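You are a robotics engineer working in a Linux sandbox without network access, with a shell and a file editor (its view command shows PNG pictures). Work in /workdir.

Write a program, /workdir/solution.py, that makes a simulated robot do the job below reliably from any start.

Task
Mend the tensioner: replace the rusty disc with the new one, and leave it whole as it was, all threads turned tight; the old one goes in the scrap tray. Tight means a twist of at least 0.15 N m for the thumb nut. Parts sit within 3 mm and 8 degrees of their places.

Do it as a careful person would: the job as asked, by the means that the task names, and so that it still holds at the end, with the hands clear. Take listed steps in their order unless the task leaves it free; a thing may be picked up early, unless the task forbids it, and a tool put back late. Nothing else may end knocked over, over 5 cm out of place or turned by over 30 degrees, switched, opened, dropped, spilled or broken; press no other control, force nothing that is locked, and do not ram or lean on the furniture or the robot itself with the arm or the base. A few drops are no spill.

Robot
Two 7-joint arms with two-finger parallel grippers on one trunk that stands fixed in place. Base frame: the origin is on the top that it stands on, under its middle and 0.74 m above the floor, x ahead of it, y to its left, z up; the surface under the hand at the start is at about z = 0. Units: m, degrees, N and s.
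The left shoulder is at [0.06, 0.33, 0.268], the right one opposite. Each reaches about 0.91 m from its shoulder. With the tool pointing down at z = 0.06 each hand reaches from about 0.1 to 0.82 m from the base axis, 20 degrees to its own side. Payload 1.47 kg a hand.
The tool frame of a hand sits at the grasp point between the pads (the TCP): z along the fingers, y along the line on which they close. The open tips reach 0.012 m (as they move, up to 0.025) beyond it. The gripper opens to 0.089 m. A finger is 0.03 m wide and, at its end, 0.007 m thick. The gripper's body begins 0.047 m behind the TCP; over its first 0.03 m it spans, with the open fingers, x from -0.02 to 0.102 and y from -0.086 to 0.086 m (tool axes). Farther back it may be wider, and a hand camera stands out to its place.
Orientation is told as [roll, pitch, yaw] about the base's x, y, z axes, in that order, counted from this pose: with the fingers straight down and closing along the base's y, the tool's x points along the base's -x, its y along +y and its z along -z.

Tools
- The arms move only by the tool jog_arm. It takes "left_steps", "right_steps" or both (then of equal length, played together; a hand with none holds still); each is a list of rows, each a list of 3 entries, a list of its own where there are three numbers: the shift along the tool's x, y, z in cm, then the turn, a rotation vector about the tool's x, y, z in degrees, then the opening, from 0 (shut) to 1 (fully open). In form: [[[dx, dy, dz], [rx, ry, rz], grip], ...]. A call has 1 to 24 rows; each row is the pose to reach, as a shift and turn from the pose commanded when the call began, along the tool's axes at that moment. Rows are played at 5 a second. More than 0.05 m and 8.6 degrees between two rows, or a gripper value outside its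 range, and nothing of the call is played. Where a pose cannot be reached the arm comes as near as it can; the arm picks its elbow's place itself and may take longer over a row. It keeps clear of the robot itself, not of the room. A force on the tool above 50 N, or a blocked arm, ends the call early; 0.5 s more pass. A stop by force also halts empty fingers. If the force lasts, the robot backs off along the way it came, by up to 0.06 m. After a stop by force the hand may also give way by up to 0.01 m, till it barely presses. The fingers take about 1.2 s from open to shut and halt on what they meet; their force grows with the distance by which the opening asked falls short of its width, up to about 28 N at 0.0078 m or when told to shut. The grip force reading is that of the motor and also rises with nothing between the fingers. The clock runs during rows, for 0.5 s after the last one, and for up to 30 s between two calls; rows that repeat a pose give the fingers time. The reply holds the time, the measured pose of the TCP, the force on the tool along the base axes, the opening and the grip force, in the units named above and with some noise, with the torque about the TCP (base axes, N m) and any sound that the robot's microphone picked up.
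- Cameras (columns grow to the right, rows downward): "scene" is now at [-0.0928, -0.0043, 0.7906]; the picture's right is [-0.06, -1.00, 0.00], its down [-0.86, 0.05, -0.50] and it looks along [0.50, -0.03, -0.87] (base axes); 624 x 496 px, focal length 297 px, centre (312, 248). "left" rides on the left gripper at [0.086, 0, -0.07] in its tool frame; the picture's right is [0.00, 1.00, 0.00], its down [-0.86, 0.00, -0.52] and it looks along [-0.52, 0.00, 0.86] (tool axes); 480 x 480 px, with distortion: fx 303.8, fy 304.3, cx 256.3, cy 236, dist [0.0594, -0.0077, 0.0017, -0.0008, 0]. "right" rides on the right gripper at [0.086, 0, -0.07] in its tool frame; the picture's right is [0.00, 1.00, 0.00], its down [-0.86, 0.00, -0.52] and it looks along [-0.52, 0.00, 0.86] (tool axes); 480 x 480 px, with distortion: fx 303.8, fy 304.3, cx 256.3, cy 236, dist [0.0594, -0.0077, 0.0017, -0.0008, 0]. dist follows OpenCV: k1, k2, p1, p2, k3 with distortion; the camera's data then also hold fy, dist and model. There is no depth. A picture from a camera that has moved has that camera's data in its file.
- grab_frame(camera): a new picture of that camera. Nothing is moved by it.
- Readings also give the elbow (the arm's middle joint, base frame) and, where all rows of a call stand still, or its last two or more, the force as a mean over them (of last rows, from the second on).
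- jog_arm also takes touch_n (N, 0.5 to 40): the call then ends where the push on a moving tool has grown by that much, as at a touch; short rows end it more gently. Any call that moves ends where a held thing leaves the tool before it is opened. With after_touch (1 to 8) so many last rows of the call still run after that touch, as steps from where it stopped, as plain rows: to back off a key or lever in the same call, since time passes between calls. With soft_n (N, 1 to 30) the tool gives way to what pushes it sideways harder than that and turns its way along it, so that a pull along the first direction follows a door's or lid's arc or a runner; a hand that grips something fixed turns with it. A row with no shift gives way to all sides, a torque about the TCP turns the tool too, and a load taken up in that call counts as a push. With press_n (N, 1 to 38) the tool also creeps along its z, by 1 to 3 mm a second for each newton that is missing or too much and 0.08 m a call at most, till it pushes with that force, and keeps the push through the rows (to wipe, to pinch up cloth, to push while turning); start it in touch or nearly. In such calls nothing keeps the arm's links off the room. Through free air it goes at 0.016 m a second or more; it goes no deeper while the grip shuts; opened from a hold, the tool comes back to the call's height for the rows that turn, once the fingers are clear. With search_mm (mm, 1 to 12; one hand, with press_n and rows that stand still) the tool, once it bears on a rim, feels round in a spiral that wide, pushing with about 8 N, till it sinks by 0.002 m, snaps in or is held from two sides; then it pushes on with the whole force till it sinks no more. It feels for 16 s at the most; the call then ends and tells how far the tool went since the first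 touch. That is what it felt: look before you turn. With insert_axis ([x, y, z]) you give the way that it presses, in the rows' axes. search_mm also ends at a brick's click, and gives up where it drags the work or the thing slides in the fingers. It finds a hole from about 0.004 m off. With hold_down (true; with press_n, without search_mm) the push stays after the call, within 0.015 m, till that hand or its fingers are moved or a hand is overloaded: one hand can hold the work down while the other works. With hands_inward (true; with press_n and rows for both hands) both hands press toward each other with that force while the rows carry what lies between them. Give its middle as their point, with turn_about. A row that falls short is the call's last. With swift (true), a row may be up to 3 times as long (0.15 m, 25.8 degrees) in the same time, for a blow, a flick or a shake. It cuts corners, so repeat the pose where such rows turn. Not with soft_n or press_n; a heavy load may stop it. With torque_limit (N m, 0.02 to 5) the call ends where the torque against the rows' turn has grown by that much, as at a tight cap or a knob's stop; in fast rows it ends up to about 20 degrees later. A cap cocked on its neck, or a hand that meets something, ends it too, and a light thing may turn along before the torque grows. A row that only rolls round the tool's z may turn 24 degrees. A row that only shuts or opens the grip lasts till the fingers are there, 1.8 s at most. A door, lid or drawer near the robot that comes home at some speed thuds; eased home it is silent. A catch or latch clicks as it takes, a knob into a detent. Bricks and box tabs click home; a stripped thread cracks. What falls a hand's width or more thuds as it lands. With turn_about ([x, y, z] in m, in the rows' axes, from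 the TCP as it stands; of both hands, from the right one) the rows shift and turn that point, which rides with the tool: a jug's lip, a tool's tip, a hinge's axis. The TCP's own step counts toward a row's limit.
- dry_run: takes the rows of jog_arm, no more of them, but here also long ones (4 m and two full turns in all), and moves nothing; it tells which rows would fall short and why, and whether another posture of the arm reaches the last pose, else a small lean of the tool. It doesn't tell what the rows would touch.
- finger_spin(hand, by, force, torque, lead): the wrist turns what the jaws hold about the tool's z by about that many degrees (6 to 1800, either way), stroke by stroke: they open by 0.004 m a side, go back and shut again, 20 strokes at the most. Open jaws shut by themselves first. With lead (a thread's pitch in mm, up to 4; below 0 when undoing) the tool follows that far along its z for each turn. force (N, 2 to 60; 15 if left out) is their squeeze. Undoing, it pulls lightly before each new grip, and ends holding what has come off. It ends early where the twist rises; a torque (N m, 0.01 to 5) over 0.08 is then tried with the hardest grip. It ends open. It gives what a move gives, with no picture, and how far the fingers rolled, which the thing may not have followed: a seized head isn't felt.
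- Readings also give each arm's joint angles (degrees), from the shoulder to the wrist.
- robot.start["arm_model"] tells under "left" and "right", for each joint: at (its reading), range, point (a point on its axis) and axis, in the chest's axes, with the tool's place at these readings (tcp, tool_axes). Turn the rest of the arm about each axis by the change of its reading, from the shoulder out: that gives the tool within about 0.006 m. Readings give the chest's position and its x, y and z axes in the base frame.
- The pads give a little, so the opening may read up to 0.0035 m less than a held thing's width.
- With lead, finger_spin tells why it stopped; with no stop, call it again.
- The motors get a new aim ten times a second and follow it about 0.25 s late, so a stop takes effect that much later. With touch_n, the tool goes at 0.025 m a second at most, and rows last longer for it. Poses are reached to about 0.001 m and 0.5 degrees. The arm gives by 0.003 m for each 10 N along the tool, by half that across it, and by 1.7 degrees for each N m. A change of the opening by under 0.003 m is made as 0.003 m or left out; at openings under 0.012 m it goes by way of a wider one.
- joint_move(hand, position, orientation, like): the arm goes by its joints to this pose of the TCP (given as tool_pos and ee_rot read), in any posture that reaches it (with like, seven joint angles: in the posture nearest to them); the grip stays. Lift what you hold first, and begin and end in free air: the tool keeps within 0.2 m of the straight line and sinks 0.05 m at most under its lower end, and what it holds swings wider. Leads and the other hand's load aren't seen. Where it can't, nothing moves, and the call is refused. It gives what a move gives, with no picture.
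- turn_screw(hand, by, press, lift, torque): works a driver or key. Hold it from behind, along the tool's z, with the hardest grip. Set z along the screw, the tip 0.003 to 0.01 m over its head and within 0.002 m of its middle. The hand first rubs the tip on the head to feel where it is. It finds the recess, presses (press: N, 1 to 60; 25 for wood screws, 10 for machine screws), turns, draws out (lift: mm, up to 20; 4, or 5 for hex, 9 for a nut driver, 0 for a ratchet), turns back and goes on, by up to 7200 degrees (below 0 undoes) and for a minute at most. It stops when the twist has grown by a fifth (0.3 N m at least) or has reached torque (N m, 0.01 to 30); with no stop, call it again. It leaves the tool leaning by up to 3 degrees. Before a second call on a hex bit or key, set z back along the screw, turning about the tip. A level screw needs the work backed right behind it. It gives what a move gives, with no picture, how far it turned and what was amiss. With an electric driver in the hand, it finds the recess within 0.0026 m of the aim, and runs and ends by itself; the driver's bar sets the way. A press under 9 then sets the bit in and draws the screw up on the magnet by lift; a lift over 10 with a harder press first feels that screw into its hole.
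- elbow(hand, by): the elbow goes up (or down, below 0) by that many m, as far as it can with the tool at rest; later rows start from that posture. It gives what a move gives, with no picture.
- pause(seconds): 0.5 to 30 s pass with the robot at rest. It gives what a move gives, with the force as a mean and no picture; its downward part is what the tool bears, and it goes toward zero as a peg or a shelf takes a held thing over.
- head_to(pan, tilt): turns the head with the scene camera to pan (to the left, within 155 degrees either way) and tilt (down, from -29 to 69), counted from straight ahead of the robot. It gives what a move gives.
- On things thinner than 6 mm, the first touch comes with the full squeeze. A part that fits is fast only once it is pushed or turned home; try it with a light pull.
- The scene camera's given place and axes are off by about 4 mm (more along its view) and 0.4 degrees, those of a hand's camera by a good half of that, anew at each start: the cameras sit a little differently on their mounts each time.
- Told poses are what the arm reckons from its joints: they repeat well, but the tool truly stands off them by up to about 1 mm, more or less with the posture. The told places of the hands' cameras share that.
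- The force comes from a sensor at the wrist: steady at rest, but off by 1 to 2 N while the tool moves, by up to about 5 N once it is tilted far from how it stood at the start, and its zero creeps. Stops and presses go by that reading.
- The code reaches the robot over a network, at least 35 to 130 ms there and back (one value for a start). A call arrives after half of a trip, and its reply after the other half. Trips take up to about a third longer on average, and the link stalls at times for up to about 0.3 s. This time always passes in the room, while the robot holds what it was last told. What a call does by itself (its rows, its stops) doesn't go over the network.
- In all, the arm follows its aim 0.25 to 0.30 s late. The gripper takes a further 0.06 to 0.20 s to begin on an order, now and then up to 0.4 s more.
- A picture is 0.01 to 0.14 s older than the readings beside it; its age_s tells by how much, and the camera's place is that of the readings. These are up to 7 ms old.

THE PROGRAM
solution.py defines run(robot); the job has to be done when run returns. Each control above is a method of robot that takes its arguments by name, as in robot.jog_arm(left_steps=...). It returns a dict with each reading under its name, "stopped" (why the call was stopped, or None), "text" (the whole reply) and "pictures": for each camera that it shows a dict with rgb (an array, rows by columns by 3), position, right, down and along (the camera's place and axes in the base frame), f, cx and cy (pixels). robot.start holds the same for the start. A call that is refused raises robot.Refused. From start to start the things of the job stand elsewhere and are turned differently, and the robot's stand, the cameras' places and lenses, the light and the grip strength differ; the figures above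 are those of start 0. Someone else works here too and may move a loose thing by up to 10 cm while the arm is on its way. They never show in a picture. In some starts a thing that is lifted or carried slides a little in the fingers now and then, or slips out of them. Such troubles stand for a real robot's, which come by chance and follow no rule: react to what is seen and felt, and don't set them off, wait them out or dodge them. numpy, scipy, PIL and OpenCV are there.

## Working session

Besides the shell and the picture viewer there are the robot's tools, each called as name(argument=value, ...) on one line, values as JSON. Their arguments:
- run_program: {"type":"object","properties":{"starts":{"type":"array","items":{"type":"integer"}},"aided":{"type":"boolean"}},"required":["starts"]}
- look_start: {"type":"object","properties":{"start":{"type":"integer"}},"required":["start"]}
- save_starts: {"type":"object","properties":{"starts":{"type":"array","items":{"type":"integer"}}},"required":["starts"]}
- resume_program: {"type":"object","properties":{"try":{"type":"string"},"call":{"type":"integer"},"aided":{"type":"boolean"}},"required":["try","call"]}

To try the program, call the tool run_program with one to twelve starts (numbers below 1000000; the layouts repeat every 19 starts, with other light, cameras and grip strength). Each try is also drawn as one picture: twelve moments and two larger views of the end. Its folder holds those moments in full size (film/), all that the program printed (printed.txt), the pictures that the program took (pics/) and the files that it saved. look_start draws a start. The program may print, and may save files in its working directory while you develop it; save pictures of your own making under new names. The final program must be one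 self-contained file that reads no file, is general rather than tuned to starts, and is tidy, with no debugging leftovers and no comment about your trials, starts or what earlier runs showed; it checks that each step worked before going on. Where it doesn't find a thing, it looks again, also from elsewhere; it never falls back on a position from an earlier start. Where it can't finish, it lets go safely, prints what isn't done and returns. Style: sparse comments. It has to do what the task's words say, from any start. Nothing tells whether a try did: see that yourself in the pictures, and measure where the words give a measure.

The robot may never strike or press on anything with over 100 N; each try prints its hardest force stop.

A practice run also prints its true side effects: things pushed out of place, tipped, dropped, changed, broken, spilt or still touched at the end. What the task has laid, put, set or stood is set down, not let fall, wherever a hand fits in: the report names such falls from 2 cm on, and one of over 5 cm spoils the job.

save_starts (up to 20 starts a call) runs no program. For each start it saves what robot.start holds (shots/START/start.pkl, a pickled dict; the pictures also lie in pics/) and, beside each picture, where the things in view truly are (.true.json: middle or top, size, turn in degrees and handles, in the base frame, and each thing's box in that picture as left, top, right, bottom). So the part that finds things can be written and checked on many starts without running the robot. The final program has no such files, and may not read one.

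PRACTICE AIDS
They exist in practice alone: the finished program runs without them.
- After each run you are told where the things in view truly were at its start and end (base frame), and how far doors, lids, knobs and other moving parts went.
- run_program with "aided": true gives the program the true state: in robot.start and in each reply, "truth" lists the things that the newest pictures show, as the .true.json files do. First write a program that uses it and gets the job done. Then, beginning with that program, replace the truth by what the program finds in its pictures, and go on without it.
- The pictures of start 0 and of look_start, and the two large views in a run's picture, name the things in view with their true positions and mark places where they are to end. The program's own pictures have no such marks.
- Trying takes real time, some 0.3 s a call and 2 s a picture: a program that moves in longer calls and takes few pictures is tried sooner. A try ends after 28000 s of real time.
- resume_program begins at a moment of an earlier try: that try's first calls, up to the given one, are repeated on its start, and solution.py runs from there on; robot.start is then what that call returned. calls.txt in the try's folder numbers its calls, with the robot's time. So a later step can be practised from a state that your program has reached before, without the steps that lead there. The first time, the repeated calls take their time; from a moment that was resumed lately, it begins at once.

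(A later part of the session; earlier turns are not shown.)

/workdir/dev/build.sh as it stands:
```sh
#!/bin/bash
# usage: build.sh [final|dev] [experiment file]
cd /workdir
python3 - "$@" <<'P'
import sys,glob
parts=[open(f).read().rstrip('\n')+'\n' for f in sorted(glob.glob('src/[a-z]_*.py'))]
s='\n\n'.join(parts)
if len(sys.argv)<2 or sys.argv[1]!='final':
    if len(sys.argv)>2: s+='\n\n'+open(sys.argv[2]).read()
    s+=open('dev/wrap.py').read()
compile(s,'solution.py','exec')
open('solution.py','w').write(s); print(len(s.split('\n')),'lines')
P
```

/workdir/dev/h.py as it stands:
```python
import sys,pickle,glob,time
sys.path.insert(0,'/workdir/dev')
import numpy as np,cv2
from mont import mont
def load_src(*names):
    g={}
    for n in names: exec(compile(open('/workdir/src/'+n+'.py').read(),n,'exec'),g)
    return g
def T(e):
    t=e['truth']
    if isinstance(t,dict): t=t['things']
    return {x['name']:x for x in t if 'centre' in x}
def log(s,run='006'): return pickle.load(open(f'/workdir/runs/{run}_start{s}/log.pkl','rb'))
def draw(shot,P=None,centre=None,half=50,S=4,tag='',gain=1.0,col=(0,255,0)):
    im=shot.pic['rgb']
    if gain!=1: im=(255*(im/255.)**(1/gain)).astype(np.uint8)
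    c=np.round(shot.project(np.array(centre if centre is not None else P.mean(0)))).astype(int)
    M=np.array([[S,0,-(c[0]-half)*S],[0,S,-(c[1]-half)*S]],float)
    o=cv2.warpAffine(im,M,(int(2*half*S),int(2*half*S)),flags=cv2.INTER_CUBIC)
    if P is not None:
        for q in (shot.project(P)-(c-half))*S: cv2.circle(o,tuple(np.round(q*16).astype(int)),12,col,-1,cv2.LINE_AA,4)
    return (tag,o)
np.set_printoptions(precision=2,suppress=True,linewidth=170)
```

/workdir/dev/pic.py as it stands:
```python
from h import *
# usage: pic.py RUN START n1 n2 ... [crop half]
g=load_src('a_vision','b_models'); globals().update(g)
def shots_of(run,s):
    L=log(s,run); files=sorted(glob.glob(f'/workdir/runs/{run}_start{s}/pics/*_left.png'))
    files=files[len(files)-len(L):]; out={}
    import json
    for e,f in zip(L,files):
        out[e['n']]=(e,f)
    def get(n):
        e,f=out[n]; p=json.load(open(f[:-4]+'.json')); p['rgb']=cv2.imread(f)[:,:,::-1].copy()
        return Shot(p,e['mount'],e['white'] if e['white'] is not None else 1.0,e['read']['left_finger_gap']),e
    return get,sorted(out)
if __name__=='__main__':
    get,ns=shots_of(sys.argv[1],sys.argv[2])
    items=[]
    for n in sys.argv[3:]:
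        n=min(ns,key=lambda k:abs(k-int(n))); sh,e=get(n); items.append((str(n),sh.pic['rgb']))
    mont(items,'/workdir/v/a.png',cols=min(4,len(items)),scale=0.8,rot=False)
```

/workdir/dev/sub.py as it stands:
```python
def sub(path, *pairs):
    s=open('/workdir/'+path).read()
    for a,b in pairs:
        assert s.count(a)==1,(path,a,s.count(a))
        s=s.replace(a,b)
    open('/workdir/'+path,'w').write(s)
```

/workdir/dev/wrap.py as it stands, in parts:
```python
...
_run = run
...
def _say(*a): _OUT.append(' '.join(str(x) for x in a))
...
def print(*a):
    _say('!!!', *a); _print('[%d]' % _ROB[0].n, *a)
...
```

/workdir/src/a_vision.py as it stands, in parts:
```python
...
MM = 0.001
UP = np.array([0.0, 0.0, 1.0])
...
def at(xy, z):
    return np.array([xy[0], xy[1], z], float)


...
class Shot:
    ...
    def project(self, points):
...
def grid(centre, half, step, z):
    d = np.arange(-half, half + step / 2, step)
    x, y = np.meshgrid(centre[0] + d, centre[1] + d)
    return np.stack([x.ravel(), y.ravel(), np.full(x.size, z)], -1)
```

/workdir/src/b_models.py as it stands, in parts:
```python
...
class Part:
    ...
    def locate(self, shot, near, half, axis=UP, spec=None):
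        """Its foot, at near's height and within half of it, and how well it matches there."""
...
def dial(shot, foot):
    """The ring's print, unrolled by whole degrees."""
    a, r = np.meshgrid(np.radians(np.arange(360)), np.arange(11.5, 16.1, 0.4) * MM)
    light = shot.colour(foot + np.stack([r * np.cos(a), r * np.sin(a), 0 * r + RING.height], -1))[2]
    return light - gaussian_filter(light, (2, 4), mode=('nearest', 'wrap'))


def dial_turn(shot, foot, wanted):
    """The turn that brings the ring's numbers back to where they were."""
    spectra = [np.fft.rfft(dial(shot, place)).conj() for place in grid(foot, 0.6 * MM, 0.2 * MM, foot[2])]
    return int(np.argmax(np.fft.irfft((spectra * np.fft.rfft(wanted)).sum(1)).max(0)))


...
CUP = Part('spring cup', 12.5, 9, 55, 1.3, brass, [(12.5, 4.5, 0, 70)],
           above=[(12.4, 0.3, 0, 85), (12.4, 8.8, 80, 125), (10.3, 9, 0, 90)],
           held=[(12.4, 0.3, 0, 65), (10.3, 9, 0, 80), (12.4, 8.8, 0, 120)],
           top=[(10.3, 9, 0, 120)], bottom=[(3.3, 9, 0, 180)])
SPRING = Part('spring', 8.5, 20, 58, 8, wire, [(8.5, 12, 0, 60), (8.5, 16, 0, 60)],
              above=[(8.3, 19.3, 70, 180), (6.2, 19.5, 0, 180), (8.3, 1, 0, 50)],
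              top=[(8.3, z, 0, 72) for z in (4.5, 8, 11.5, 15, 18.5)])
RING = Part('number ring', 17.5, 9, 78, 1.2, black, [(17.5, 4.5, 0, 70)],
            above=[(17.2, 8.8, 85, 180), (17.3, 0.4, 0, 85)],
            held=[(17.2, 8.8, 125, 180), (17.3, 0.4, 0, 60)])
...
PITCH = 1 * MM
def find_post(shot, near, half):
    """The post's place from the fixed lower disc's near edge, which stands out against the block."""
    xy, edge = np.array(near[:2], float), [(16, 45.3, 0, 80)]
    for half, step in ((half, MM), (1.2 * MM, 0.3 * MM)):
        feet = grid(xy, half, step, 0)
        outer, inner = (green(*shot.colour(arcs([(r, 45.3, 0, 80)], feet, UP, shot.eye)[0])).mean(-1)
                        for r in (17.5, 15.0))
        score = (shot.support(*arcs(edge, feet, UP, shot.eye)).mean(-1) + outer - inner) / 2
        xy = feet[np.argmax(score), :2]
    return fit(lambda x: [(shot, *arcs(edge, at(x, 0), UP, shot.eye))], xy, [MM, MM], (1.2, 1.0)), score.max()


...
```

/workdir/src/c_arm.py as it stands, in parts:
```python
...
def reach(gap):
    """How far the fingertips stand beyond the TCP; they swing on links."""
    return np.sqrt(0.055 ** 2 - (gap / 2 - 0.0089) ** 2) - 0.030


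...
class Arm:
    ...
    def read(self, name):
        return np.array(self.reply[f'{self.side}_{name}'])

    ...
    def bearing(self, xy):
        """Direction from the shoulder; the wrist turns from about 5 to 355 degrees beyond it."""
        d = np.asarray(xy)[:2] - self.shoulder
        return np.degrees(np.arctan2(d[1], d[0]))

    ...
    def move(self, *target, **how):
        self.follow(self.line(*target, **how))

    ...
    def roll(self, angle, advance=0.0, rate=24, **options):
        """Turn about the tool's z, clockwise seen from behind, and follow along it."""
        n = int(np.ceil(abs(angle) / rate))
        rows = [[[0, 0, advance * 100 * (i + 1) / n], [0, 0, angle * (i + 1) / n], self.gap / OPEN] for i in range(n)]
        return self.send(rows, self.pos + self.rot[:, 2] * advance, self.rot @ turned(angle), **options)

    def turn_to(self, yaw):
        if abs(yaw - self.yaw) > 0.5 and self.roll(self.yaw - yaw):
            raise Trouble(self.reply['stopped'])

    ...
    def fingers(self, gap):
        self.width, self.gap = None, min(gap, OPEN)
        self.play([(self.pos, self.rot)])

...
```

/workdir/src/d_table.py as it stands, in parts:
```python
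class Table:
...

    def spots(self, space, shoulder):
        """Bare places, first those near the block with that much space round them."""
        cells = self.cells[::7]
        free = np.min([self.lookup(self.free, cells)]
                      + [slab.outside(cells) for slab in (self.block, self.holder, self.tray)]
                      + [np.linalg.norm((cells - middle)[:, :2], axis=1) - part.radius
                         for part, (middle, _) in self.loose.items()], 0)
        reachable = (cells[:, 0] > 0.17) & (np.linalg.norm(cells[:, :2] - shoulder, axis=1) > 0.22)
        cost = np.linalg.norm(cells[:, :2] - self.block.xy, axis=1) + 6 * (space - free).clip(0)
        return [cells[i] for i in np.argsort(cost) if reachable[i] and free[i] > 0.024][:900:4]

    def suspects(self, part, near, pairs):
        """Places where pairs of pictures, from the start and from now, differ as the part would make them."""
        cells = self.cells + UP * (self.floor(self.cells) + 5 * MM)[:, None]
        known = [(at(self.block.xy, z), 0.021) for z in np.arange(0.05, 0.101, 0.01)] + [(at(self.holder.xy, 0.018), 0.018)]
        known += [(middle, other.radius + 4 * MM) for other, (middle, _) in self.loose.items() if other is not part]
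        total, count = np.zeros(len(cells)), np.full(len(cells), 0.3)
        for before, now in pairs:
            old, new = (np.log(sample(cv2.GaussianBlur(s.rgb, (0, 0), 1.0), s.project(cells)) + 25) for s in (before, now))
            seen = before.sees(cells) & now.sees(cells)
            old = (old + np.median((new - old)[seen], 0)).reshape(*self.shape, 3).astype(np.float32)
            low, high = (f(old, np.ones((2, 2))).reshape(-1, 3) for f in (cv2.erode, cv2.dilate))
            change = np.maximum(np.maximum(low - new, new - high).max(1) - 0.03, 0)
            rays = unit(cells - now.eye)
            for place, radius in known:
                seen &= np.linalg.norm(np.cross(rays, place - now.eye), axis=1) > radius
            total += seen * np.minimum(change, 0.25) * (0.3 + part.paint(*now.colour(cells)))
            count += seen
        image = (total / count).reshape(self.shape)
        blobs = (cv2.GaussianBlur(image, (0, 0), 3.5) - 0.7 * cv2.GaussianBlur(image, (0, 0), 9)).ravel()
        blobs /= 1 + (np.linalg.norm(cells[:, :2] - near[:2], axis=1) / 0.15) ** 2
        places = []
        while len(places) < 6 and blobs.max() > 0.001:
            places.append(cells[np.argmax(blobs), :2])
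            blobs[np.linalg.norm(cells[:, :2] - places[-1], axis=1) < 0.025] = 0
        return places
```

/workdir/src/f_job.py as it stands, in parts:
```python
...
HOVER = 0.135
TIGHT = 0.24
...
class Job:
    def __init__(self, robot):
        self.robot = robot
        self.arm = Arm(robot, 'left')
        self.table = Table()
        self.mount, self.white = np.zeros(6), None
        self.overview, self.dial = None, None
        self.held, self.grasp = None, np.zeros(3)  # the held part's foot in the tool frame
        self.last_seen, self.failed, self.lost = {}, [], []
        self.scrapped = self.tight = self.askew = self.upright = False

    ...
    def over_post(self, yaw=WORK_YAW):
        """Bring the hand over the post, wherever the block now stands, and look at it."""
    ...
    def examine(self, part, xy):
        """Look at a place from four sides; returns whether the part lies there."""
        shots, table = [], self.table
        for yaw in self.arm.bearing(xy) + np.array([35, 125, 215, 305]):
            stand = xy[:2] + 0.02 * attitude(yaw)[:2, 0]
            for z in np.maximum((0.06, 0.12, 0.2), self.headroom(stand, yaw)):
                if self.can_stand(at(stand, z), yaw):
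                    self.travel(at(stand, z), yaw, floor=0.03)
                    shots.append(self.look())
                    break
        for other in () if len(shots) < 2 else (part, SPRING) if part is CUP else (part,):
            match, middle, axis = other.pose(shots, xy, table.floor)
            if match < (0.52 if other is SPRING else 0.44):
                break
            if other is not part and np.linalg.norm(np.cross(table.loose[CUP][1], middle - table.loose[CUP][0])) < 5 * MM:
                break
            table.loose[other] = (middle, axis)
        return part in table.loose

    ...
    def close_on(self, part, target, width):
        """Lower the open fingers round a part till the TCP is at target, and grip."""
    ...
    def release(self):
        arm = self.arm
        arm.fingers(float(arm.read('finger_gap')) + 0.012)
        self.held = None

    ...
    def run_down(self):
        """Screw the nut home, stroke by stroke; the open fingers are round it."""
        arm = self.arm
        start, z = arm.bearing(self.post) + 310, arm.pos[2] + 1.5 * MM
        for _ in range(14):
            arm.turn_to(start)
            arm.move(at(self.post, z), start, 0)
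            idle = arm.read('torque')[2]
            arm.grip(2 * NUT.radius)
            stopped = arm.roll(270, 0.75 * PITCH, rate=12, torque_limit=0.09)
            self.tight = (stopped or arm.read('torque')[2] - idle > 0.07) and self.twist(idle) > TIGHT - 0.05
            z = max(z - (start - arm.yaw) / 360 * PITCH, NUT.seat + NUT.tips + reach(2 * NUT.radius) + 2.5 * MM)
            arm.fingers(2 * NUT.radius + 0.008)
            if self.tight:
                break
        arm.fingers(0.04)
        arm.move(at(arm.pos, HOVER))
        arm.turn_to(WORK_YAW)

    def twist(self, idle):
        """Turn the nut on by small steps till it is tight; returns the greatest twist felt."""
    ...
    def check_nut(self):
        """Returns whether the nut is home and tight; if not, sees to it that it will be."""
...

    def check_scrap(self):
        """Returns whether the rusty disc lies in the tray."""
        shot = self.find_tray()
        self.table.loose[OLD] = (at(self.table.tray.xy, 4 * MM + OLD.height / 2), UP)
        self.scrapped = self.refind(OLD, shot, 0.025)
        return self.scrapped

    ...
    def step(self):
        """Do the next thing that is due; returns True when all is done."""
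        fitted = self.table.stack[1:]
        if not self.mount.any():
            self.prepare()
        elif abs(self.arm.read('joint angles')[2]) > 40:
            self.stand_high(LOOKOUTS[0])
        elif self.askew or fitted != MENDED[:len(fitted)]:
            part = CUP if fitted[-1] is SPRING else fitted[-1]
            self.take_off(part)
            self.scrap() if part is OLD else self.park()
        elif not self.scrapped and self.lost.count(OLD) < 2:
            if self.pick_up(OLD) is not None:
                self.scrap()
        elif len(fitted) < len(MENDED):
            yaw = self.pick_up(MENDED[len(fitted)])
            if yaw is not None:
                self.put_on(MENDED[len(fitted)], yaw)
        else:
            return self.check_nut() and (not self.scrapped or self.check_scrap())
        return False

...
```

```bash
cd /workdir && cat > /tmp/e4.py <<'E'
import sys; sys.path.insert(0,'/workdir/dev')
from sub import sub
sub('src/b_models.py',
("[(16, 45.3, 0, 80)]","[(15.7, 45.8, 0, 80)]"),
)
sub('src/f_job.py',
("start, z = arm.bearing(self.post) + 310, arm.pos[2] + 1.5 * MM\n","start, z, wanted = arm.bearing(self.post) + 310, arm.pos[2] + 1.5 * MM, TIGHT\n"),
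("""            stopped = arm.roll(270, 0.75 * PITCH, rate=12, torque_limit=0.09)
            self.tight = (stopped or arm.read('torque')[2] - idle > 0.07) and self.twist(idle) > TIGHT - 0.05
""","""            if arm.roll(270, 0.75 * PITCH, rate=12, torque_limit=0.09) or arm.read('torque')[2] - idle > 0.07:
                self.tight = self.twist(idle) > wanted
                wanted = max(wanted - 0.025, TIGHT - 0.05)
"""),
("""    def check_scrap(self):
""","""    def check_dial(self):
        \"\"\"Returns whether the ring's numbers stand as they did; if not, turns it back.\"\"\"
        arm, shot = self.arm, self.over_post()
        foot = at(self.post, RING.seat)
        turn = 0 if self.dial is None else dial_turn(shot, RING.locate(shot, foot, 1.5 * MM)[0], self.dial)
        if abs(turn) < 6 or self.dial_tries > 1:
            return True
        self.dial_tries += 1
        arm.fingers(2 * RING.radius + 0.014)
        arm.turn_to(arm.bearing(foot) + 130 - turn / 2)
        self.close_on(RING, foot + UP * (RING.tips + reach(2 * RING.radius)), 2 * RING.radius)
        arm.roll(-turn, rate=8, torque_limit=0.08)
        self.release()
        arm.move(at(arm.pos, HOVER))
        return False

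    def check_scrap(self):
"""),
("self.overview, self.dial = None, None\n","self.overview, self.dial, self.dial_tries = None, None, 0\n"),
("return self.check_nut() and (not","return self.check_nut() and self.check_dial() and (not"),
("""            if match < (0.52 if other is SPRING else 0.44):
                break
            if other is not part and np.linalg.norm(np.cross(table.loose[CUP][1], middle - table.loose[CUP][0])) < 5 * MM:
                break
            table.loose[other] = (middle, axis)
""","""            if match < (0.52 if other is SPRING else 0.44) or table.taken(other, middle, axis):
                break
            table.loose[other] = (middle, axis)
"""),
)
sub('src/b_models.py',
("""    return int(np.argmax(np.fft.irfft((spectra * np.fft.rfft(wanted)).sum(1)).max(0)))
""","""    return (int(np.argmax(np.fft.irfft((spectra * np.fft.rfft(wanted)).sum(1)).max(0))) + 180) % 360 - 180
"""))
sub('src/d_table.py',
("other.radius + 4 * MM) for","other.radius + 8 * MM) for"),
("""    def spots(self""","""    def taken(self, part, middle, axis):
        \"\"\"Whether a part that seems to lie at middle is only another one, or the spring within its cup.\"\"\"
        for other, (place, its_axis) in self.loose.items():
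            if other is CUP and part is SPRING:
                if np.linalg.norm(np.cross(its_axis, middle - place)) < 5 * MM and np.linalg.norm(middle - place) < 0.016:
                    return True
            elif np.linalg.norm((middle - place)[:2]) < other.radius + 3 * MM and (part is SPRING or other is not SPRING):
                return True
        return False

    def spots(self"""),
)
E
python3 /tmp/e4.py; cat dev/v7.py
```

```text
from pic import *
for run,s in [('018',3),('018',4),('018',5),('018',6),('016',2)]+[('010',k) for k in range(15,25)]:
    get,ns=shots_of(run,s); L={e['n']:e for e in log(s,run)}
    ref=[n for n in ns if L[n]['stack'][-1]=='number ring' and not L[n]['held'] and 'over_post' in L[n]['where']][0]
    pk=[n for n in ns if L[n]['held']=='number ring' and 'pick_up' in L[n]['where']][-1]; pk=ns[ns.index(pk)-1]
    (a,ea),(b,eb)=get(ref),get(pk); ta,tb=T(ea)['number ring'],T(eb)['number ring']
    fa=RING.locate(a,at(ta['centre'],0.078),0.002)[0]; fb=RING.locate(b,at(tb['centre'],0),0.002)[0]
    w=dial(a,fa); sp=[np.fft.rfft(dial(b,p)).conj() for p in grid(fb,0.6*MM,0.2*MM,0)]
    c=np.fft.irfft((sp*np.fft.rfft(w)).sum(1)).max(0); k=np.argmax(c); o=np.roll(c,-k)[18:-18].max()
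    print(s,int((dial_turn(b,fb,w)-ta['yaw']+tb['yaw']+180)%360-180),'%.2f'%(o/c.max()),end=' | ')
```

```bash
cd /workdir && cat > /tmp/e5.py <<'E'
import sys; sys.path.insert(0,'/workdir/dev')
from sub import sub
s=open('/workdir/src/d_table.py').read()
a=s.index("        for other, (place, its_axis)"); b=s.index("    def spots(self")
s=s[:a]+"""        for other, (place, its_axis) in self.loose.items():
            if other is CUP and part is SPRING:
                apart = max(np.linalg.norm(np.cross(its_axis, middle - place)) / 0.005, np.linalg.norm(middle - place) / 0.016)
            else:
                apart = np.linalg.norm((middle - place)[:2]) / (other.radius + part.radius - 2 * MM)
            if apart < 1 and (part is SPRING or part.paint is other.paint):
                return True
        return False

"""+s[b:]
s=s.replace("def taken(self, part, middle, axis):","def taken(self, part, middle):")
open('/workdir/src/d_table.py','w').write(s)
sub('src/f_job.py',("table.taken(other, middle, axis)","table.taken(other, middle)"))
E
python3 /tmp/e5.py; cat > dev/v8.py <<'E'
from pic import *
for run,s in [('018',4),('018',5),('018',6),('009',8)]+[('019',k) for k in range(7,13)]+[('020',k) for k in (13,14,15,16,18)]:
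  try:
    get,ns=shots_of(run,s); L={e['n']:e for e in log(s,run)}
    ref=[n for n in ns if L[n]['stack'][-1]=='number ring' and not L[n]['held'] and 'over_post' in L[n]['where']][0]
    pk=[n for n in ns if L[n]['stack'][-1]=='thumb nut' and 'over_post' in L[n]['where']][-1]
    (a,ea),(b,eb)=get(ref),get(pk); ta,tb=T(ea)['number ring'],T(eb)['number ring']
    fa=RING.locate(a,at(ea['post'],0.078),0.0015)[0]; fb=RING.locate(b,at(eb['post'],0.078),0.0015)[0]
    w=dial(a,fa); sp=[np.fft.rfft(dial(b,p)).conj() for p in grid(fb,0.6*MM,0.2*MM,fb[2])]
    c=np.fft.irfft((sp*np.fft.rfft(w)).sum(1)).max(0); k=np.argmax(c); o=np.roll(c,-k)[18:-18].max()
    print(s,dial_turn(b,fb,w),int(ta['yaw']-tb['yaw']),'%.2f'%(o/c.max()),end=' | ')
  except Exception as x: print(s,'err',x,end=' | ')
E
cd dev && python3 v8.py
```

```text
4 0 0 0.62 | 5 29 29 0.57 | 6 0 -180 0.91 | 8 63 -298 0.64 | 7 4 4 0.67 | 8 3 1 0.67 | 9 4 5 0.61 | 10 0 0 0.62 | 11 1 0 0.54 | 12 -2 -3 0.66 | 13 -14 -14 0.59 | 14 4 2 0.68 | 15 5 6 0.67 | 16 -2 -2 0.62 | 18 -1 1 0.68 | 
```

```bash
cd /workdir/dev && cat > /tmp/v.py <<'E'
import sys; sys.path.insert(0,'/workdir/dev')
from pic import *
rows=[]
for run,s in [('018',6),('020',13)]:
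    get,ns=shots_of(run,s); L={e['n']:e for e in log(s,run)}
    ref=[n for n in ns if L[n]['stack'][-1]=='number ring' and not L[n]['held'] and 'over_post' in L[n]['where']][0]
    pk=[n for n in ns if L[n]['stack'][-1]=='thumb nut' and 'over_post' in L[n]['where']][-1]
    for n in (ref,pk):
        a,e=get(n); t=T(e)['number ring']; f=RING.locate(a,at(e['post'],0.078),0.0015)[0]; print(n,t['yaw'],t['tilt'])
        d=dial(a,f); im=np.clip(128+d*600,0,255).astype(np.uint8); im=cv2.resize(im,(900,60))
        u,v=a.project(f+UP*0.009).astype(int); crop=cv2.resize(a.pic['rgb'][v-60:v+60,u-60:u+60],(200,200))
        rows.append(np.hstack([crop,np.dstack([np.pad(im,((70,70),(0,0)))]*3)]))
cv2.imwrite('/workdir/v/a.png',np.vstack(rows)[:,:,::-1])
E
python3 /tmp/v.py
```

```text
92 -112.0 0
471 68.0 0
85 -148.0 0
365 -134.0 0
```

View /workdir/v/a.png

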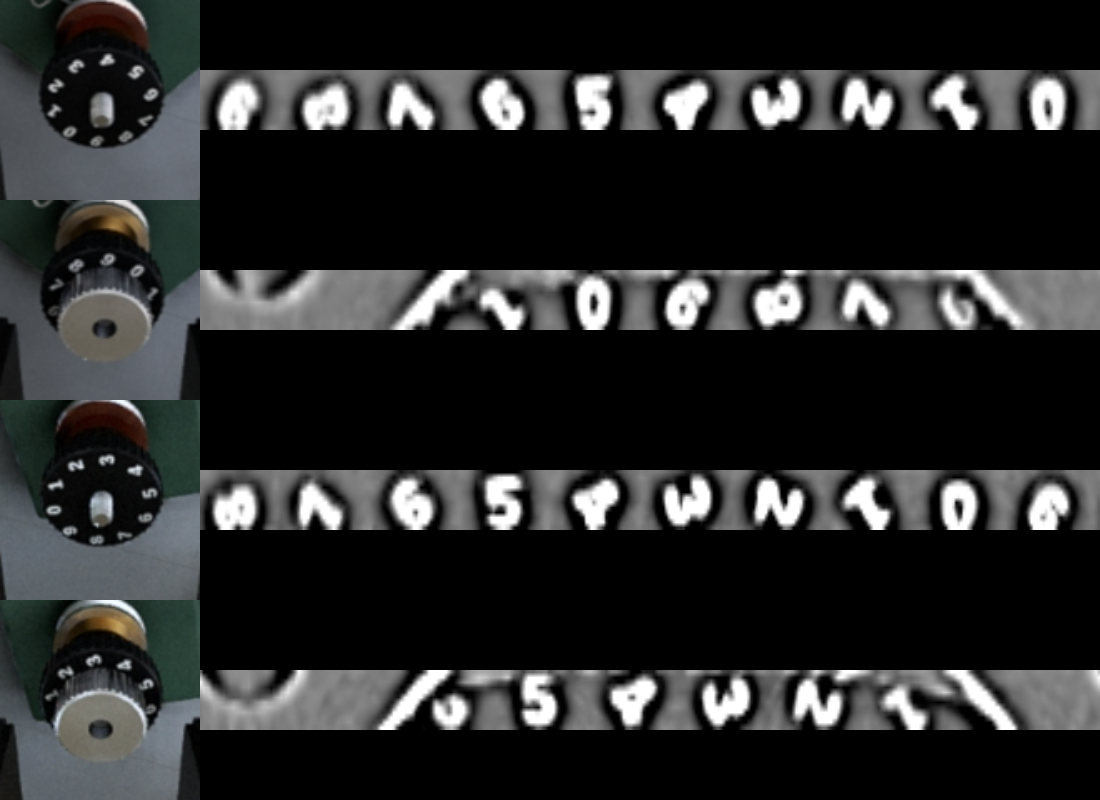

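```bash
cd /workdir && cat > /tmp/e6.py <<'E'
import sys; sys.path.insert(0,'/workdir/dev')
from sub import sub
sub('src/b_models.py',
('''def dial_turn(shot, foot, wanted):
    """The turn that brings the ring's numbers back to where they were."""
    spectra = [np.fft.rfft(dial(shot, place)).conj() for place in grid(foot, 0.6 * MM, 0.2 * MM, foot[2])]
''','''def dial_turn(shot, foot, wanted, arc=180):
    """The turn that brings the ring's numbers back to where they were, from those within arc of the eye."""
    way = shot.eye - foot
    shown = np.abs((np.arange(360) - np.degrees(np.arctan2(way[1], way[0])) + 180) % 360 - 180) <= arc
    spectra = [np.fft.rfft(dial(shot, place) * shown).conj() for place in grid(foot, 0.6 * MM, 0.2 * MM, foot[2])]
'''))
sub('src/f_job.py',("1.5 * MM)[0], self.dial)\n        if abs(turn)","1.5 * MM)[0], self.dial, 85)\n        if abs(turn)"))
E
python3 /tmp/e6.py; cd dev; sed -i 's/dial_turn(b,fb,w)/dial_turn(b,fb,w,85)/; s/,.%.2f.%(o\/c.max())//' v8.py; python3 v8.py; echo; python3 v7.py
```

```text
4 0 0 | 5 28 29 | 6 -1 -180 | 8 62 -298 | 7 4 4 | 8 3 1 | 9 4 5 | 10 0 0 | 11 1 0 | 12 -3 -3 | 13 -14 -14 | 14 4 2 | 15 5 6 | 16 -2 -2 | 18 0 1 | 
3 0 0.68 | 4 0 0.79 | 5 1 0.66 | 6 0 0.83 | 2 0 0.67 | 15 0 0.72 | 16 1 0.77 | 17 0 0.71 | 18 0 0.64 | 19 0 0.63 | 20 0 0.76 | 21 0 0.67 | 22 0 0.69 | 23 0 0.72 | 24 0 0.73 | 
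```

```bash
cd /workdir && cat > dev/x_dial.py <<'E'
def experiment(robot):
    real = dial_turn
    off = [25, -40, 0, 0][int(abs(robot.start['left_tool_pos'][0]) * 1e4) % 4]
    globals()['dial_turn'] = lambda s, f, w, arc=180: real(s, f, w, arc) + off * (arc == 180)
    _say('OFFSET', off)
    _run(robot)
E
bash dev/build.sh dev dev/x_dial.py
```

```text
1548 lines
```

run_program(starts=[62,63,64,65,66,67,68,69,70,71,72,73], aided=true)

```text
start 62: the program ran to its end; ended at 551 s after 292 calls; force stops 0; side effects: none; picture: runs/021_start62/film.png
truly, at the start (base frame, m): tensioner block middle [0.313, 0.057, 0.048], turned -93.0 degrees; new disc middle [0.358, -0.127, 0.019], turned -84.0 degrees; number ring middle [0.313, 0.057, 0.082], turned -93.0 degrees; thumb nut middle [0.313, 0.057, 0.093], turned -93.0 degrees; scrap tray top [0.248, -0.083, 0.004], turned -90.0 degrees; short frame clamp middle [0.388, 0.362, 0.007], turned -102.0 degrees; spare disc holder middle [0.358, -0.127, 0.013], turned -84.0 degrees; parts board middle [0.308, 0.207, 0.013], turned 0.0 degrees; tensioner leaflet middle [0.55, 0.059, 0.133], turned -91.0 degrees; long frame clamp middle [0.248, 0.362, 0.007], turned -2.0 degrees; scrap tray middle [0.248, -0.083, 0.009], turned -90.0 degrees; patchwork strip middle [0.403, 0.537, 0.027], turned -90.0 degrees; border frame middle [0.263, 0.537, 0.018], turned -90.0 degrees
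truly, at the end (base frame, m): tensioner block middle [0.313, 0.057, 0.048], turned -93.0 degrees; new disc middle [0.313, 0.057, 0.052], turned -85.0 degrees; spring cup middle [0.314, 0.057, 0.059], turned -93.0 degrees; tension spring middle [0.313, 0.057, 0.068], turned -93.0 degrees; number ring middle [0.314, 0.058, 0.082], turned -93.0 degrees; thumb nut middle [0.313, 0.057, 0.093], turned 148.0 degrees; rusty disc middle [0.247, -0.084, 0.007], turned -92.0 degrees; scrap tray top [0.248, -0.083, 0.004], turned -90.0 degrees; tensioner leaflet middle [0.55, 0.059, 0.133], turned -91.0 degrees; scrap tray middle [0.248, -0.083, 0.009], turned -90.0 degrees; spare disc holder middle [0.358, -0.127, 0.013], turned -84.0 degrees; parts board middle [0.308, 0.207, 0.013], turned 0.0 degrees
[76] T: Trouble the part slipped from the fingers
END 551.1 True tight True scrapped True

start 63: the program ran to its end; ended at 437 s after 255 calls; force stops 0; side effects: none; picture: runs/021_start63/film.png
truly, at the start (base frame, m): tensioner block middle [0.303, 0.065, 0.048], turned -112.0 degrees; new disc middle [0.365, -0.103, 0.019], turned -127.0 degrees; spring cup middle [0.303, 0.065, 0.059], turned -112.0 degrees; number ring middle [0.303, 0.065, 0.082], turned -112.0 degrees; thumb nut middle [0.303, 0.065, 0.093], turned -112.0 degrees; rusty disc middle [0.303, 0.065, 0.053], turned -112.0 degrees; scrap tray top [0.248, -0.083, 0.004], turned -90.0 degrees; tensioner leaflet middle [0.569, -0.027, 0.133], turned -92.0 degrees; spare disc holder middle [0.365, -0.103, 0.013], turned -127.0 degrees; scrap tray middle [0.248, -0.083, 0.009], turned -90.0 degrees; short frame clamp middle [0.388, 0.362, 0.007], turned -102.0 degrees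; parts board middle [0.308, 0.207, 0.013], turned 0.0 degrees; long frame clamp middle [0.248, 0.362, 0.007], turned -2.0 degrees; patchwork strip middle [0.403, 0.537, 0.027], turned -90.0 degrees; border frame middle [0.263, 0.537, 0.018], turned -90.0 degrees
truly, at the end (base frame, m): tensioner block middle [0.303, 0.065, 0.048], turned -112.0 degrees; new disc middle [0.303, 0.065, 0.052], turned -129.0 degrees; spring cup middle [0.303, 0.065, 0.059], turned -114.0 degrees; tension spring middle [0.302, 0.066, 0.068], turned -113.0 degrees; number ring middle [0.303, 0.065, 0.082], turned -80.0 degrees; thumb nut middle [0.303, 0.065, 0.093], turned 147.0 degrees; rusty disc middle [0.25, -0.083, 0.007], turned -124.0 degrees; scrap tray top [0.248, -0.083, 0.004], turned -90.0 degrees; tensioner leaflet middle [0.569, -0.027, 0.133], turned -92.0 degrees; spare disc holder middle [0.364, -0.103, 0.013], turned -127.0 degrees; scrap tray middle [0.248, -0.083, 0.009], turned -90.0 degrees; parts board middle [0.308, 0.207, 0.013], turned 0.0 degrees
END 437.1 True tight True scrapped True

start 64: the program ran to its end; ended at 407 s after 230 calls; force stops 0; side effects: none; picture: runs/021_start64/film.png
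truly, at the start (base frame, m): tensioner block middle [0.313, 0.128, 0.048], turned -56.0 degrees; new disc middle [0.387, -0.003, 0.019], turned -112.0 degrees; number ring middle [0.313, 0.128, 0.082], turned -56.0 degrees; thumb nut middle [0.313, 0.128, 0.093], turned -56.0 degrees; scrap tray top [0.248, -0.033, 0.004], turned -90.0 degrees; tensioner leaflet middle [0.569, 0.118, 0.133], turned -90.0 degrees; short frame clamp middle [0.388, 0.412, 0.007], turned -102.0 degrees; parts board middle [0.308, 0.257, 0.013], turned 0.0 degrees; long frame clamp middle [0.248, 0.412, 0.007], turned -2.0 degrees; spare disc holder middle [0.387, -0.003, 0.013], turned -112.0 degrees; patchwork strip middle [0.403, 0.587, 0.027], turned -90.0 degrees; border frame middle [0.263, 0.587, 0.018], turned -90.0 degrees; scrap tray middle [0.248, -0.033, 0.009], turned -90.0 degrees
truly, at the end (base frame, m): tensioner block middle [0.312, 0.128, 0.048], turned -56.0 degrees; new disc middle [0.313, 0.127, 0.052], turned -114.0 degrees; spring cup middle [0.313, 0.127, 0.059], turned -56.0 degrees; tension spring middle [0.313, 0.127, 0.068], turned -56.0 degrees; number ring middle [0.313, 0.128, 0.082], turned -56.0 degrees; thumb nut middle [0.312, 0.128, 0.093], turned -158.0 degrees; rusty disc middle [0.249, -0.034, 0.007], turned -66.0 degrees; scrap tray top [0.248, -0.033, 0.004], turned -90.0 degrees; spare disc holder middle [0.387, -0.003, 0.013], turned -112.0 degrees; scrap tray middle [0.248, -0.033, 0.009], turned -90.0 degrees; tensioner leaflet middle [0.569, 0.118, 0.133], turned -90.0 degrees; parts board middle [0.308, 0.257, 0.013], turned 0.0 degrees
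END 407.2 True tight True scrapped True

start 65: the program ran to its end; ended at 413 s after 234 calls; force stops 0; side effects: none; picture: runs/021_start65/film.png
truly, at the start (base frame, m): tensioner block middle [0.315, 0.077, 0.048], turned -125.0 degrees; new disc middle [0.332, -0.051, 0.019], turned -74.0 degrees; spring cup middle [0.315, 0.077, 0.059], turned -125.0 degrees; number ring middle [0.315, 0.077, 0.082], turned -125.0 degrees; thumb nut middle [0.315, 0.077, 0.093], turned -125.0 degrees; rusty disc middle [0.315, 0.077, 0.053], turned -125.0 degrees; scrap tray top [0.198, -0.083, 0.004], turned -90.0 degrees; tensioner leaflet middle [0.519, 0.043, 0.133], turned -88.0 degrees; spare disc holder middle [0.332, -0.051, 0.013], turned -74.0 degrees; short frame clamp middle [0.338, 0.362, 0.007], turned -102.0 degrees; parts board middle [0.258, 0.207, 0.013], turned 0.0 degrees; scrap tray middle [0.198, -0.083, 0.009], turned -90.0 degrees; long frame clamp middle [0.198, 0.362, 0.007], turned -2.0 degrees; patchwork strip middle [0.353, 0.537, 0.027], turned -90.0 degrees; border frame middle [0.213, 0.537, 0.018], turned -90.0 degrees
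truly, at the end (base frame, m): tensioner block middle [0.315, 0.076, 0.048], turned -125.0 degrees; number ring middle [0.314, 0.077, 0.082], turned -124.0 degrees; thumb nut middle [0.315, 0.076, 0.093], turned -121.0 degrees; rusty disc middle [0.2, -0.085, 0.007], turned -135.0 degrees; scrap tray top [0.198, -0.083, 0.004], turned -90.0 degrees; tensioner leaflet middle [0.519, 0.043, 0.133], turned -88.0 degrees; spare disc holder middle [0.332, -0.051, 0.013], turned -74.0 degrees; scrap tray middle [0.198, -0.083, 0.009], turned -90.0 degrees; parts board middle [0.258, 0.207, 0.013], turned 0.0 degrees
END 413.4 True tight True scrapped True

start 66: the program ran to its end; ended at 419 s after 231 calls; force stops 0; side effects: none; picture: runs/021_start66/film.png
truly, at the start (base frame, m): tensioner block middle [0.335, 0.034, 0.048], turned -127.0 degrees; new disc middle [0.419, -0.115, 0.019], turned -113.0 degrees; spring cup middle [0.335, 0.034, 0.059], turned -127.0 degrees; number ring middle [0.335, 0.034, 0.082], turned -127.0 degrees; thumb nut middle [0.335, 0.034, 0.093], turned -127.0 degrees; rusty disc middle [0.335, 0.034, 0.053], turned -127.0 degrees; scrap tray top [0.298, -0.133, 0.004], turned -90.0 degrees; parts board middle [0.358, 0.157, 0.013], turned 0.0 degrees; spare disc holder middle [0.419, -0.115, 0.013], turned -113.0 degrees; scrap tray middle [0.298, -0.133, 0.009], turned -90.0 degrees; tensioner leaflet middle [0.592, 0.0, 0.133], turned -91.0 degrees; long frame clamp middle [0.298, 0.312, 0.007], turned -2.0 degrees; short frame clamp middle [0.438, 0.312, 0.007], turned -102.0 degrees
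truly, at the end (base frame, m): tensioner block middle [0.335, 0.034, 0.048], turned -128.0 degrees; new disc middle [0.335, 0.034, 0.052], turned -114.0 degrees; spring cup middle [0.335, 0.034, 0.059], turned -128.0 degrees; tension spring middle [0.335, 0.033, 0.068], turned -129.0 degrees; number ring middle [0.335, 0.034, 0.082], turned -129.0 degrees; thumb nut middle [0.335, 0.034, 0.093], turned -128.0 degrees; rusty disc middle [0.299, -0.134, 0.007], turned -127.0 degrees; scrap tray top [0.298, -0.133, 0.004], turned -90.0 degrees; parts board middle [0.358, 0.157, 0.013], turned 0.0 degrees; tensioner leaflet middle [0.592, 0.0, 0.133], turned -91.0 degrees; spare disc holder middle [0.419, -0.115, 0.013], turned -113.0 degrees; scrap tray middle [0.298, -0.133, 0.009], turned -90.0 degrees; long frame clamp middle [0.298, 0.312, 0.007], turned -2.0 degrees; short frame clamp middle [0.438, 0.312, 0.007], turned -102.0 degrees
END 419.4 True tight True scrapped True

start 67: the program ran to its end; ended at 505 s after 286 calls; force stops 0; side effects: none; picture: runs/021_start67/film.png
truly, at the start (base frame, m): tensioner block middle [0.298, 0.053, 0.048], turned -64.0 degrees; new disc middle [0.369, -0.137, 0.019], turned -61.0 degrees; number ring middle [0.298, 0.053, 0.082], turned -64.0 degrees; thumb nut middle [0.298, 0.053, 0.093], turned -64.0 degrees; scrap tray top [0.248, -0.083, 0.004], turned -90.0 degrees; spare disc holder middle [0.369, -0.137, 0.013], turned -61.0 degrees; short frame clamp middle [0.388, 0.362, 0.007], turned -102.0 degrees; tensioner leaflet middle [0.532, 0.076, 0.133], turned -90.0 degrees; parts board middle [0.308, 0.207, 0.013], turned 0.0 degrees; scrap tray middle [0.248, -0.083, 0.009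], turned -90.0 degrees; long frame clamp middle [0.248, 0.362, 0.007], turned -2.0 degrees; patchwork strip middle [0.403, 0.537, 0.027], turned -90.0 degrees; border frame middle [0.263, 0.537, 0.018], turned -90.0 degrees
truly, at the end (base frame, m): tensioner block middle [0.298, 0.053, 0.048], turned -64.0 degrees; new disc middle [0.299, 0.053, 0.052], turned -53.0 degrees; spring cup middle [0.299, 0.053, 0.059], turned -63.0 degrees; tension spring middle [0.298, 0.053, 0.068], turned -64.0 degrees; number ring middle [0.298, 0.053, 0.082], turned -104.0 degrees; thumb nut middle [0.298, 0.053, 0.093], turned -174.0 degrees; rusty disc middle [0.249, -0.082, 0.007], turned -73.0 degrees; scrap tray top [0.248, -0.083, 0.004], turned -90.0 degrees; tensioner leaflet middle [0.532, 0.076, 0.133], turned -90.0 degrees; scrap tray middle [0.248, -0.083, 0.009], turned -90.0 degrees; spare disc holder middle [0.369, -0.137, 0.013], turned -61.0 degrees; parts board middle [0.308, 0.207, 0.013], turned 0.0 degrees
[186] T: Trouble the thumb nut does not go on the post
END 505.0 True tight True scrapped True

start 68: the program ran to its end; ended at 425 s after 233 calls; force stops 0; side effects: none; picture: runs/021_start68/film.png
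truly, at the start (base frame, m): tensioner block middle [0.264, 0.07, 0.048], turned -59.0 degrees; new disc middle [0.325, -0.084, 0.019], turned -100.0 degrees; spring cup middle [0.264, 0.07, 0.059], turned -59.0 degrees; number ring middle [0.264, 0.07, 0.082], turned -59.0 degrees; thumb nut middle [0.264, 0.07, 0.093], turned -59.0 degrees; rusty disc middle [0.264, 0.07, 0.053], turned -59.0 degrees; scrap tray top [0.198, -0.083, 0.004], turned -90.0 degrees; tensioner leaflet middle [0.513, 0.095, 0.133], turned -88.0 degrees; spare disc holder middle [0.325, -0.084, 0.013], turned -100.0 degrees; parts board middle [0.258, 0.207, 0.013], turned 0.0 degrees; short frame clamp middle [0.338, 0.362, 0.007], turned -102.0 degrees; scrap tray middle [0.198, -0.083, 0.009], turned -90.0 degrees; long frame clamp middle [0.198, 0.362, 0.007], turned -2.0 degrees; patchwork strip middle [0.353, 0.537, 0.027], turned -90.0 degrees
truly, at the end (base frame, m): tensioner block middle [0.264, 0.07, 0.048], turned -59.0 degrees; new disc middle [0.264, 0.07, 0.052], turned -100.0 degrees; spring cup middle [0.264, 0.07, 0.059], turned -58.0 degrees; tension spring middle [0.264, 0.07, 0.068], turned -58.0 degrees; number ring middle [0.265, 0.069, 0.082], turned -59.0 degrees; thumb nut middle [0.264, 0.07, 0.093], turned -175.0 degrees; rusty disc middle [0.2, -0.082, 0.007], turned -58.0 degrees; scrap tray top [0.198, -0.083, 0.004], turned -90.0 degrees; tensioner leaflet middle [0.513, 0.095, 0.133], turned -88.0 degrees; spare disc holder middle [0.325, -0.084, 0.013], turned -100.0 degrees; scrap tray middle [0.198, -0.083, 0.009], turned -90.0 degrees; parts board middle [0.258, 0.207, 0.013], turned 0.0 degrees; short frame clamp middle [0.338, 0.362, 0.007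], turned -102.0 degrees
END 424.8 True tight True scrapped True

start 69: the program ran to its end; ended at 555 s after 301 calls; force stops 0; side effects: none; picture: runs/021_start69/film.png
truly, at the start (base frame, m): tensioner block middle [0.302, 0.101, 0.048], turned -95.0 degrees; new disc middle [0.303, -0.096, 0.019], turned -115.0 degrees; spring cup middle [0.302, 0.101, 0.059], turned -95.0 degrees; number ring middle [0.302, 0.101, 0.082], turned -95.0 degrees; thumb nut middle [0.302, 0.101, 0.093], turned -95.0 degrees; rusty disc middle [0.302, 0.101, 0.053], turned -95.0 degrees; scrap tray top [0.198, -0.033, 0.004], turned -90.0 degrees; tensioner leaflet middle [0.493, 0.023, 0.133], turned -89.0 degrees; short frame clamp middle [0.338, 0.412, 0.007], turned -102.0 degrees; spare disc holder middle [0.303, -0.096, 0.013], turned -115.0 degrees; parts board middle [0.258, 0.257, 0.013], turned 0.0 degrees; scrap tray middle [0.198, -0.033, 0.009], turned -90.0 degrees; patchwork strip middle [0.353, 0.587, 0.027], turned -90.0 degrees; border frame middle [0.213, 0.587, 0.018], turned -90.0 degrees
truly, at the end (base frame, m): tensioner block middle [0.302, 0.101, 0.048], turned -95.0 degrees; new disc middle [0.301, 0.101, 0.052], turned -113.0 degrees; number ring middle [0.302, 0.101, 0.082], turned -67.0 degrees; thumb nut middle [0.302, 0.101, 0.093], turned 81.0 degrees; rusty disc middle [0.198, -0.032, 0.007], turned -104.0 degrees; scrap tray top [0.198, -0.033, 0.004], turned -90.0 degrees; tensioner leaflet middle [0.493, 0.023, 0.133], turned -89.0 degrees; spare disc holder middle [0.303, -0.096, 0.013], turned -115.0 degrees; scrap tray middle [0.198, -0.033, 0.009], turned -90.0 degrees; parts board middle [0.258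, 0.257, 0.013], turned 0.0 degrees
END 555.4 True tight True scrapped True

start 70: the program ran to its end; ended at 435 s after 238 calls; force stops 0; side effects: none; picture: runs/021_start70/film.png
truly, at the start (base frame, m): tensioner block middle [0.222, 0.125, 0.048], turned -149.0 degrees; new disc middle [0.33, -0.054, 0.019], turned -102.0 degrees; number ring middle [0.222, 0.125, 0.082], turned -148.0 degrees; thumb nut middle [0.222, 0.125, 0.093], turned -149.0 degrees; rusty disc middle [0.222, 0.125, 0.053], turned -149.0 degrees; scrap tray top [0.198, -0.033, 0.004], turned -90.0 degrees; tensioner leaflet middle [0.501, 0.181, 0.133], turned -92.0 degrees; short frame clamp middle [0.338, 0.412, 0.007], turned -102.0 degrees; patchwork strip middle [0.353, 0.587, 0.027], turned -90.0 degrees; spare disc holder middle [0.33, -0.054, 0.013], turned -102.0 degrees; long frame clamp middle [0.198, 0.412, 0.007], turned -2.0 degrees; border frame middle [0.213, 0.587, 0.018], turned -90.0 degrees; parts board middle [0.258, 0.257, 0.013], turned 0.0 degrees; scrap tray middle [0.198, -0.033, 0.009], turned -90.0 degrees
truly, at the end (base frame, m): tensioner block middle [0.222, 0.125, 0.048], turned -148.0 degrees; new disc middle [0.222, 0.125, 0.052], turned -103.0 degrees; spring cup middle [0.221, 0.125, 0.059], turned -148.0 degrees; tension spring middle [0.221, 0.125, 0.068], turned -148.0 degrees; number ring middle [0.221, 0.125, 0.082], turned -148.0 degrees; thumb nut middle [0.222, 0.125, 0.093], turned 95.0 degrees; rusty disc middle [0.198, -0.032, 0.007], turned -157.0 degrees; scrap tray top [0.198, -0.033, 0.004], turned -90.0 degrees; spare disc holder middle [0.33, -0.054, 0.013], turned -102.0 degrees; tensioner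 leaflet middle [0.501, 0.181, 0.133], turned -92.0 degrees; scrap tray middle [0.198, -0.033, 0.009], turned -90.0 degrees; parts board middle [0.258, 0.257, 0.013], turned 0.0 degrees
END 435.4 True tight True scrapped True

start 71: the program ran to its end; ended at 395 s after 227 calls; force stops 0; side effects: none; picture: runs/021_start71/film.png
truly, at the start (base frame, m): tensioner block middle [0.374, 0.084, 0.048], turned -125.0 degrees; new disc middle [0.346, -0.149, 0.019], turned -97.0 degrees; spring cup middle [0.374, 0.084, 0.059], turned -125.0 degrees; number ring middle [0.374, 0.084, 0.082], turned -125.0 degrees; thumb nut middle [0.374, 0.084, 0.093], turned -125.0 degrees; rusty disc middle [0.374, 0.084, 0.053], turned -125.0 degrees; scrap tray top [0.248, -0.083, 0.004], turned -90.0 degrees; tensioner leaflet middle [0.564, 0.076, 0.133], turned -94.0 degrees; parts board middle [0.308, 0.207, 0.013], turned 0.0 degrees; short frame clamp middle [0.388, 0.362, 0.007], turned -102.0 degrees; long frame clamp middle [0.248, 0.362, 0.007], turned -2.0 degrees; spare disc holder middle [0.346, -0.149, 0.013], turned -97.0 degrees; scrap tray middle [0.248, -0.083, 0.009], turned -90.0 degrees; patchwork strip middle [0.403, 0.537, 0.027], turned -90.0 degrees; border frame middle [0.263, 0.537, 0.018], turned -90.0 degrees
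truly, at the end (base frame, m): tensioner block middle [0.374, 0.084, 0.048], turned -125.0 degrees; number ring middle [0.373, 0.085, 0.082], turned -125.0 degrees; thumb nut middle [0.374, 0.084, 0.093], turned -124.0 degrees; rusty disc middle [0.248, -0.082, 0.007], turned -124.0 degrees; scrap tray top [0.248, -0.083, 0.004], turned -90.0 degrees; tensioner leaflet middle [0.564, 0.076, 0.133], turned -94.0 degrees; scrap tray middle [0.248, -0.083, 0.009], turned -90.0 degrees; spare disc holder middle [0.346, -0.149, 0.013], turned -97.0 degrees; parts board middle [0.308, 0.207, 0.013], turned 0.0 degrees
END 395.5 True tight True scrapped True

start 72: the program ran to its end; ended at 454 s after 261 calls; force stops 1, the hardest at 50 N; side effects: none; picture: runs/021_start72/film.png
truly, at the start (base frame, m): tensioner block middle [0.313, 0.125, 0.048], turned -112.0 degrees; new disc middle [0.415, -0.009, 0.019], turned -61.0 degrees; spring cup middle [0.313, 0.125, 0.059], turned -112.0 degrees; tension spring middle [0.313, 0.125, 0.068], turned -112.0 degrees; number ring middle [0.313, 0.125, 0.082], turned -112.0 degrees; thumb nut middle [0.313, 0.125, 0.093], turned -112.0 degrees; rusty disc middle [0.313, 0.125, 0.053], turned -112.0 degrees; scrap tray top [0.298, -0.033, 0.004], turned -90.0 degrees; spare disc holder middle [0.415, -0.009, 0.013], turned -61.0 degrees; scrap tray middle [0.298, -0.033, 0.009], turned -90.0 degrees; short frame clamp middle [0.438, 0.412, 0.007], turned -102.0 degrees; tensioner leaflet middle [0.599, 0.143, 0.133], turned -88.0 degrees; long frame clamp middle [0.298, 0.412, 0.007], turned -2.0 degrees; parts board middle [0.358, 0.257, 0.013], turned 0.0 degrees; patchwork strip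 middle [0.453, 0.587, 0.027], turned -90.0 degrees; border frame middle [0.313, 0.587, 0.018], turned -90.0 degrees
truly, at the end (base frame, m): tensioner block middle [0.313, 0.125, 0.048], turned -112.0 degrees; new disc middle [0.313, 0.126, 0.052], turned -61.0 degrees; spring cup middle [0.313, 0.125, 0.059], turned -115.0 degrees; tension spring middle [0.313, 0.125, 0.068], turned -115.0 degrees; number ring middle [0.314, 0.125, 0.082], turned -90.0 degrees; thumb nut middle [0.313, 0.125, 0.093], turned 149.0 degrees; rusty disc middle [0.298, -0.033, 0.007], turned -123.0 degrees; scrap tray top [0.298, -0.033, 0.004], turned -90.0 degrees; scrap tray middle [0.298, -0.033, 0.009], turned -90.0 degrees; spare disc holder middle [0.415, -0.009, 0.013], turned -61.0 degrees; tensioner leaflet middle [0.599, 0.143, 0.133], turned -88.0 degrees; parts board middle [0.358, 0.257, 0.013], turned 0.0 degrees
END 454.5 True tight True scrapped True

start 73: the program ran to its end; ended at 447 s after 256 calls; force stops 0; side effects: none; picture: runs/021_start73/film.png
truly, at the start (base frame, m): tensioner block middle [0.352, 0.051, 0.048], turned -64.0 degrees; new disc middle [0.373, -0.117, 0.019], turned -90.0 degrees; spring cup middle [0.352, 0.051, 0.059], turned -64.0 degrees; number ring middle [0.352, 0.051, 0.082], turned -64.0 degrees; thumb nut middle [0.352, 0.051, 0.093], turned -64.0 degrees; rusty disc middle [0.352, 0.051, 0.053], turned -64.0 degrees; scrap tray top [0.248, -0.083, 0.004], turned -90.0 degrees; tensioner leaflet middle [0.545, 0.107, 0.133], turned -93.0 degrees; parts board middle [0.308, 0.207, 0.013], turned 0.0 degrees; spare disc holder middle [0.373, -0.117, 0.013], turned -90.0 degrees; short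 frame clamp middle [0.388, 0.362, 0.007], turned -102.0 degrees; long frame clamp middle [0.248, 0.362, 0.007], turned -2.0 degrees; scrap tray middle [0.248, -0.083, 0.009], turned -90.0 degrees; patchwork strip middle [0.403, 0.537, 0.027], turned -90.0 degrees
truly, at the end (base frame, m): tensioner block middle [0.352, 0.051, 0.048], turned -64.0 degrees; number ring middle [0.352, 0.051, 0.082], turned -99.0 degrees; thumb nut middle [0.352, 0.051, 0.093], turned -161.0 degrees; rusty disc middle [0.25, -0.082, 0.007], turned -64.0 degrees; scrap tray top [0.248, -0.083, 0.004], turned -90.0 degrees; tensioner leaflet middle [0.545, 0.107, 0.133], turned -93.0 degrees; scrap tray middle [0.248, -0.083, 0.009], turned -90.0 degrees; spare disc holder middle [0.373, -0.117, 0.013], turned -90.0 degrees; parts board middle [0.308, 0.207, 0.013], turned 0.0 degrees
END 447.0 True tight True scrapped True
```

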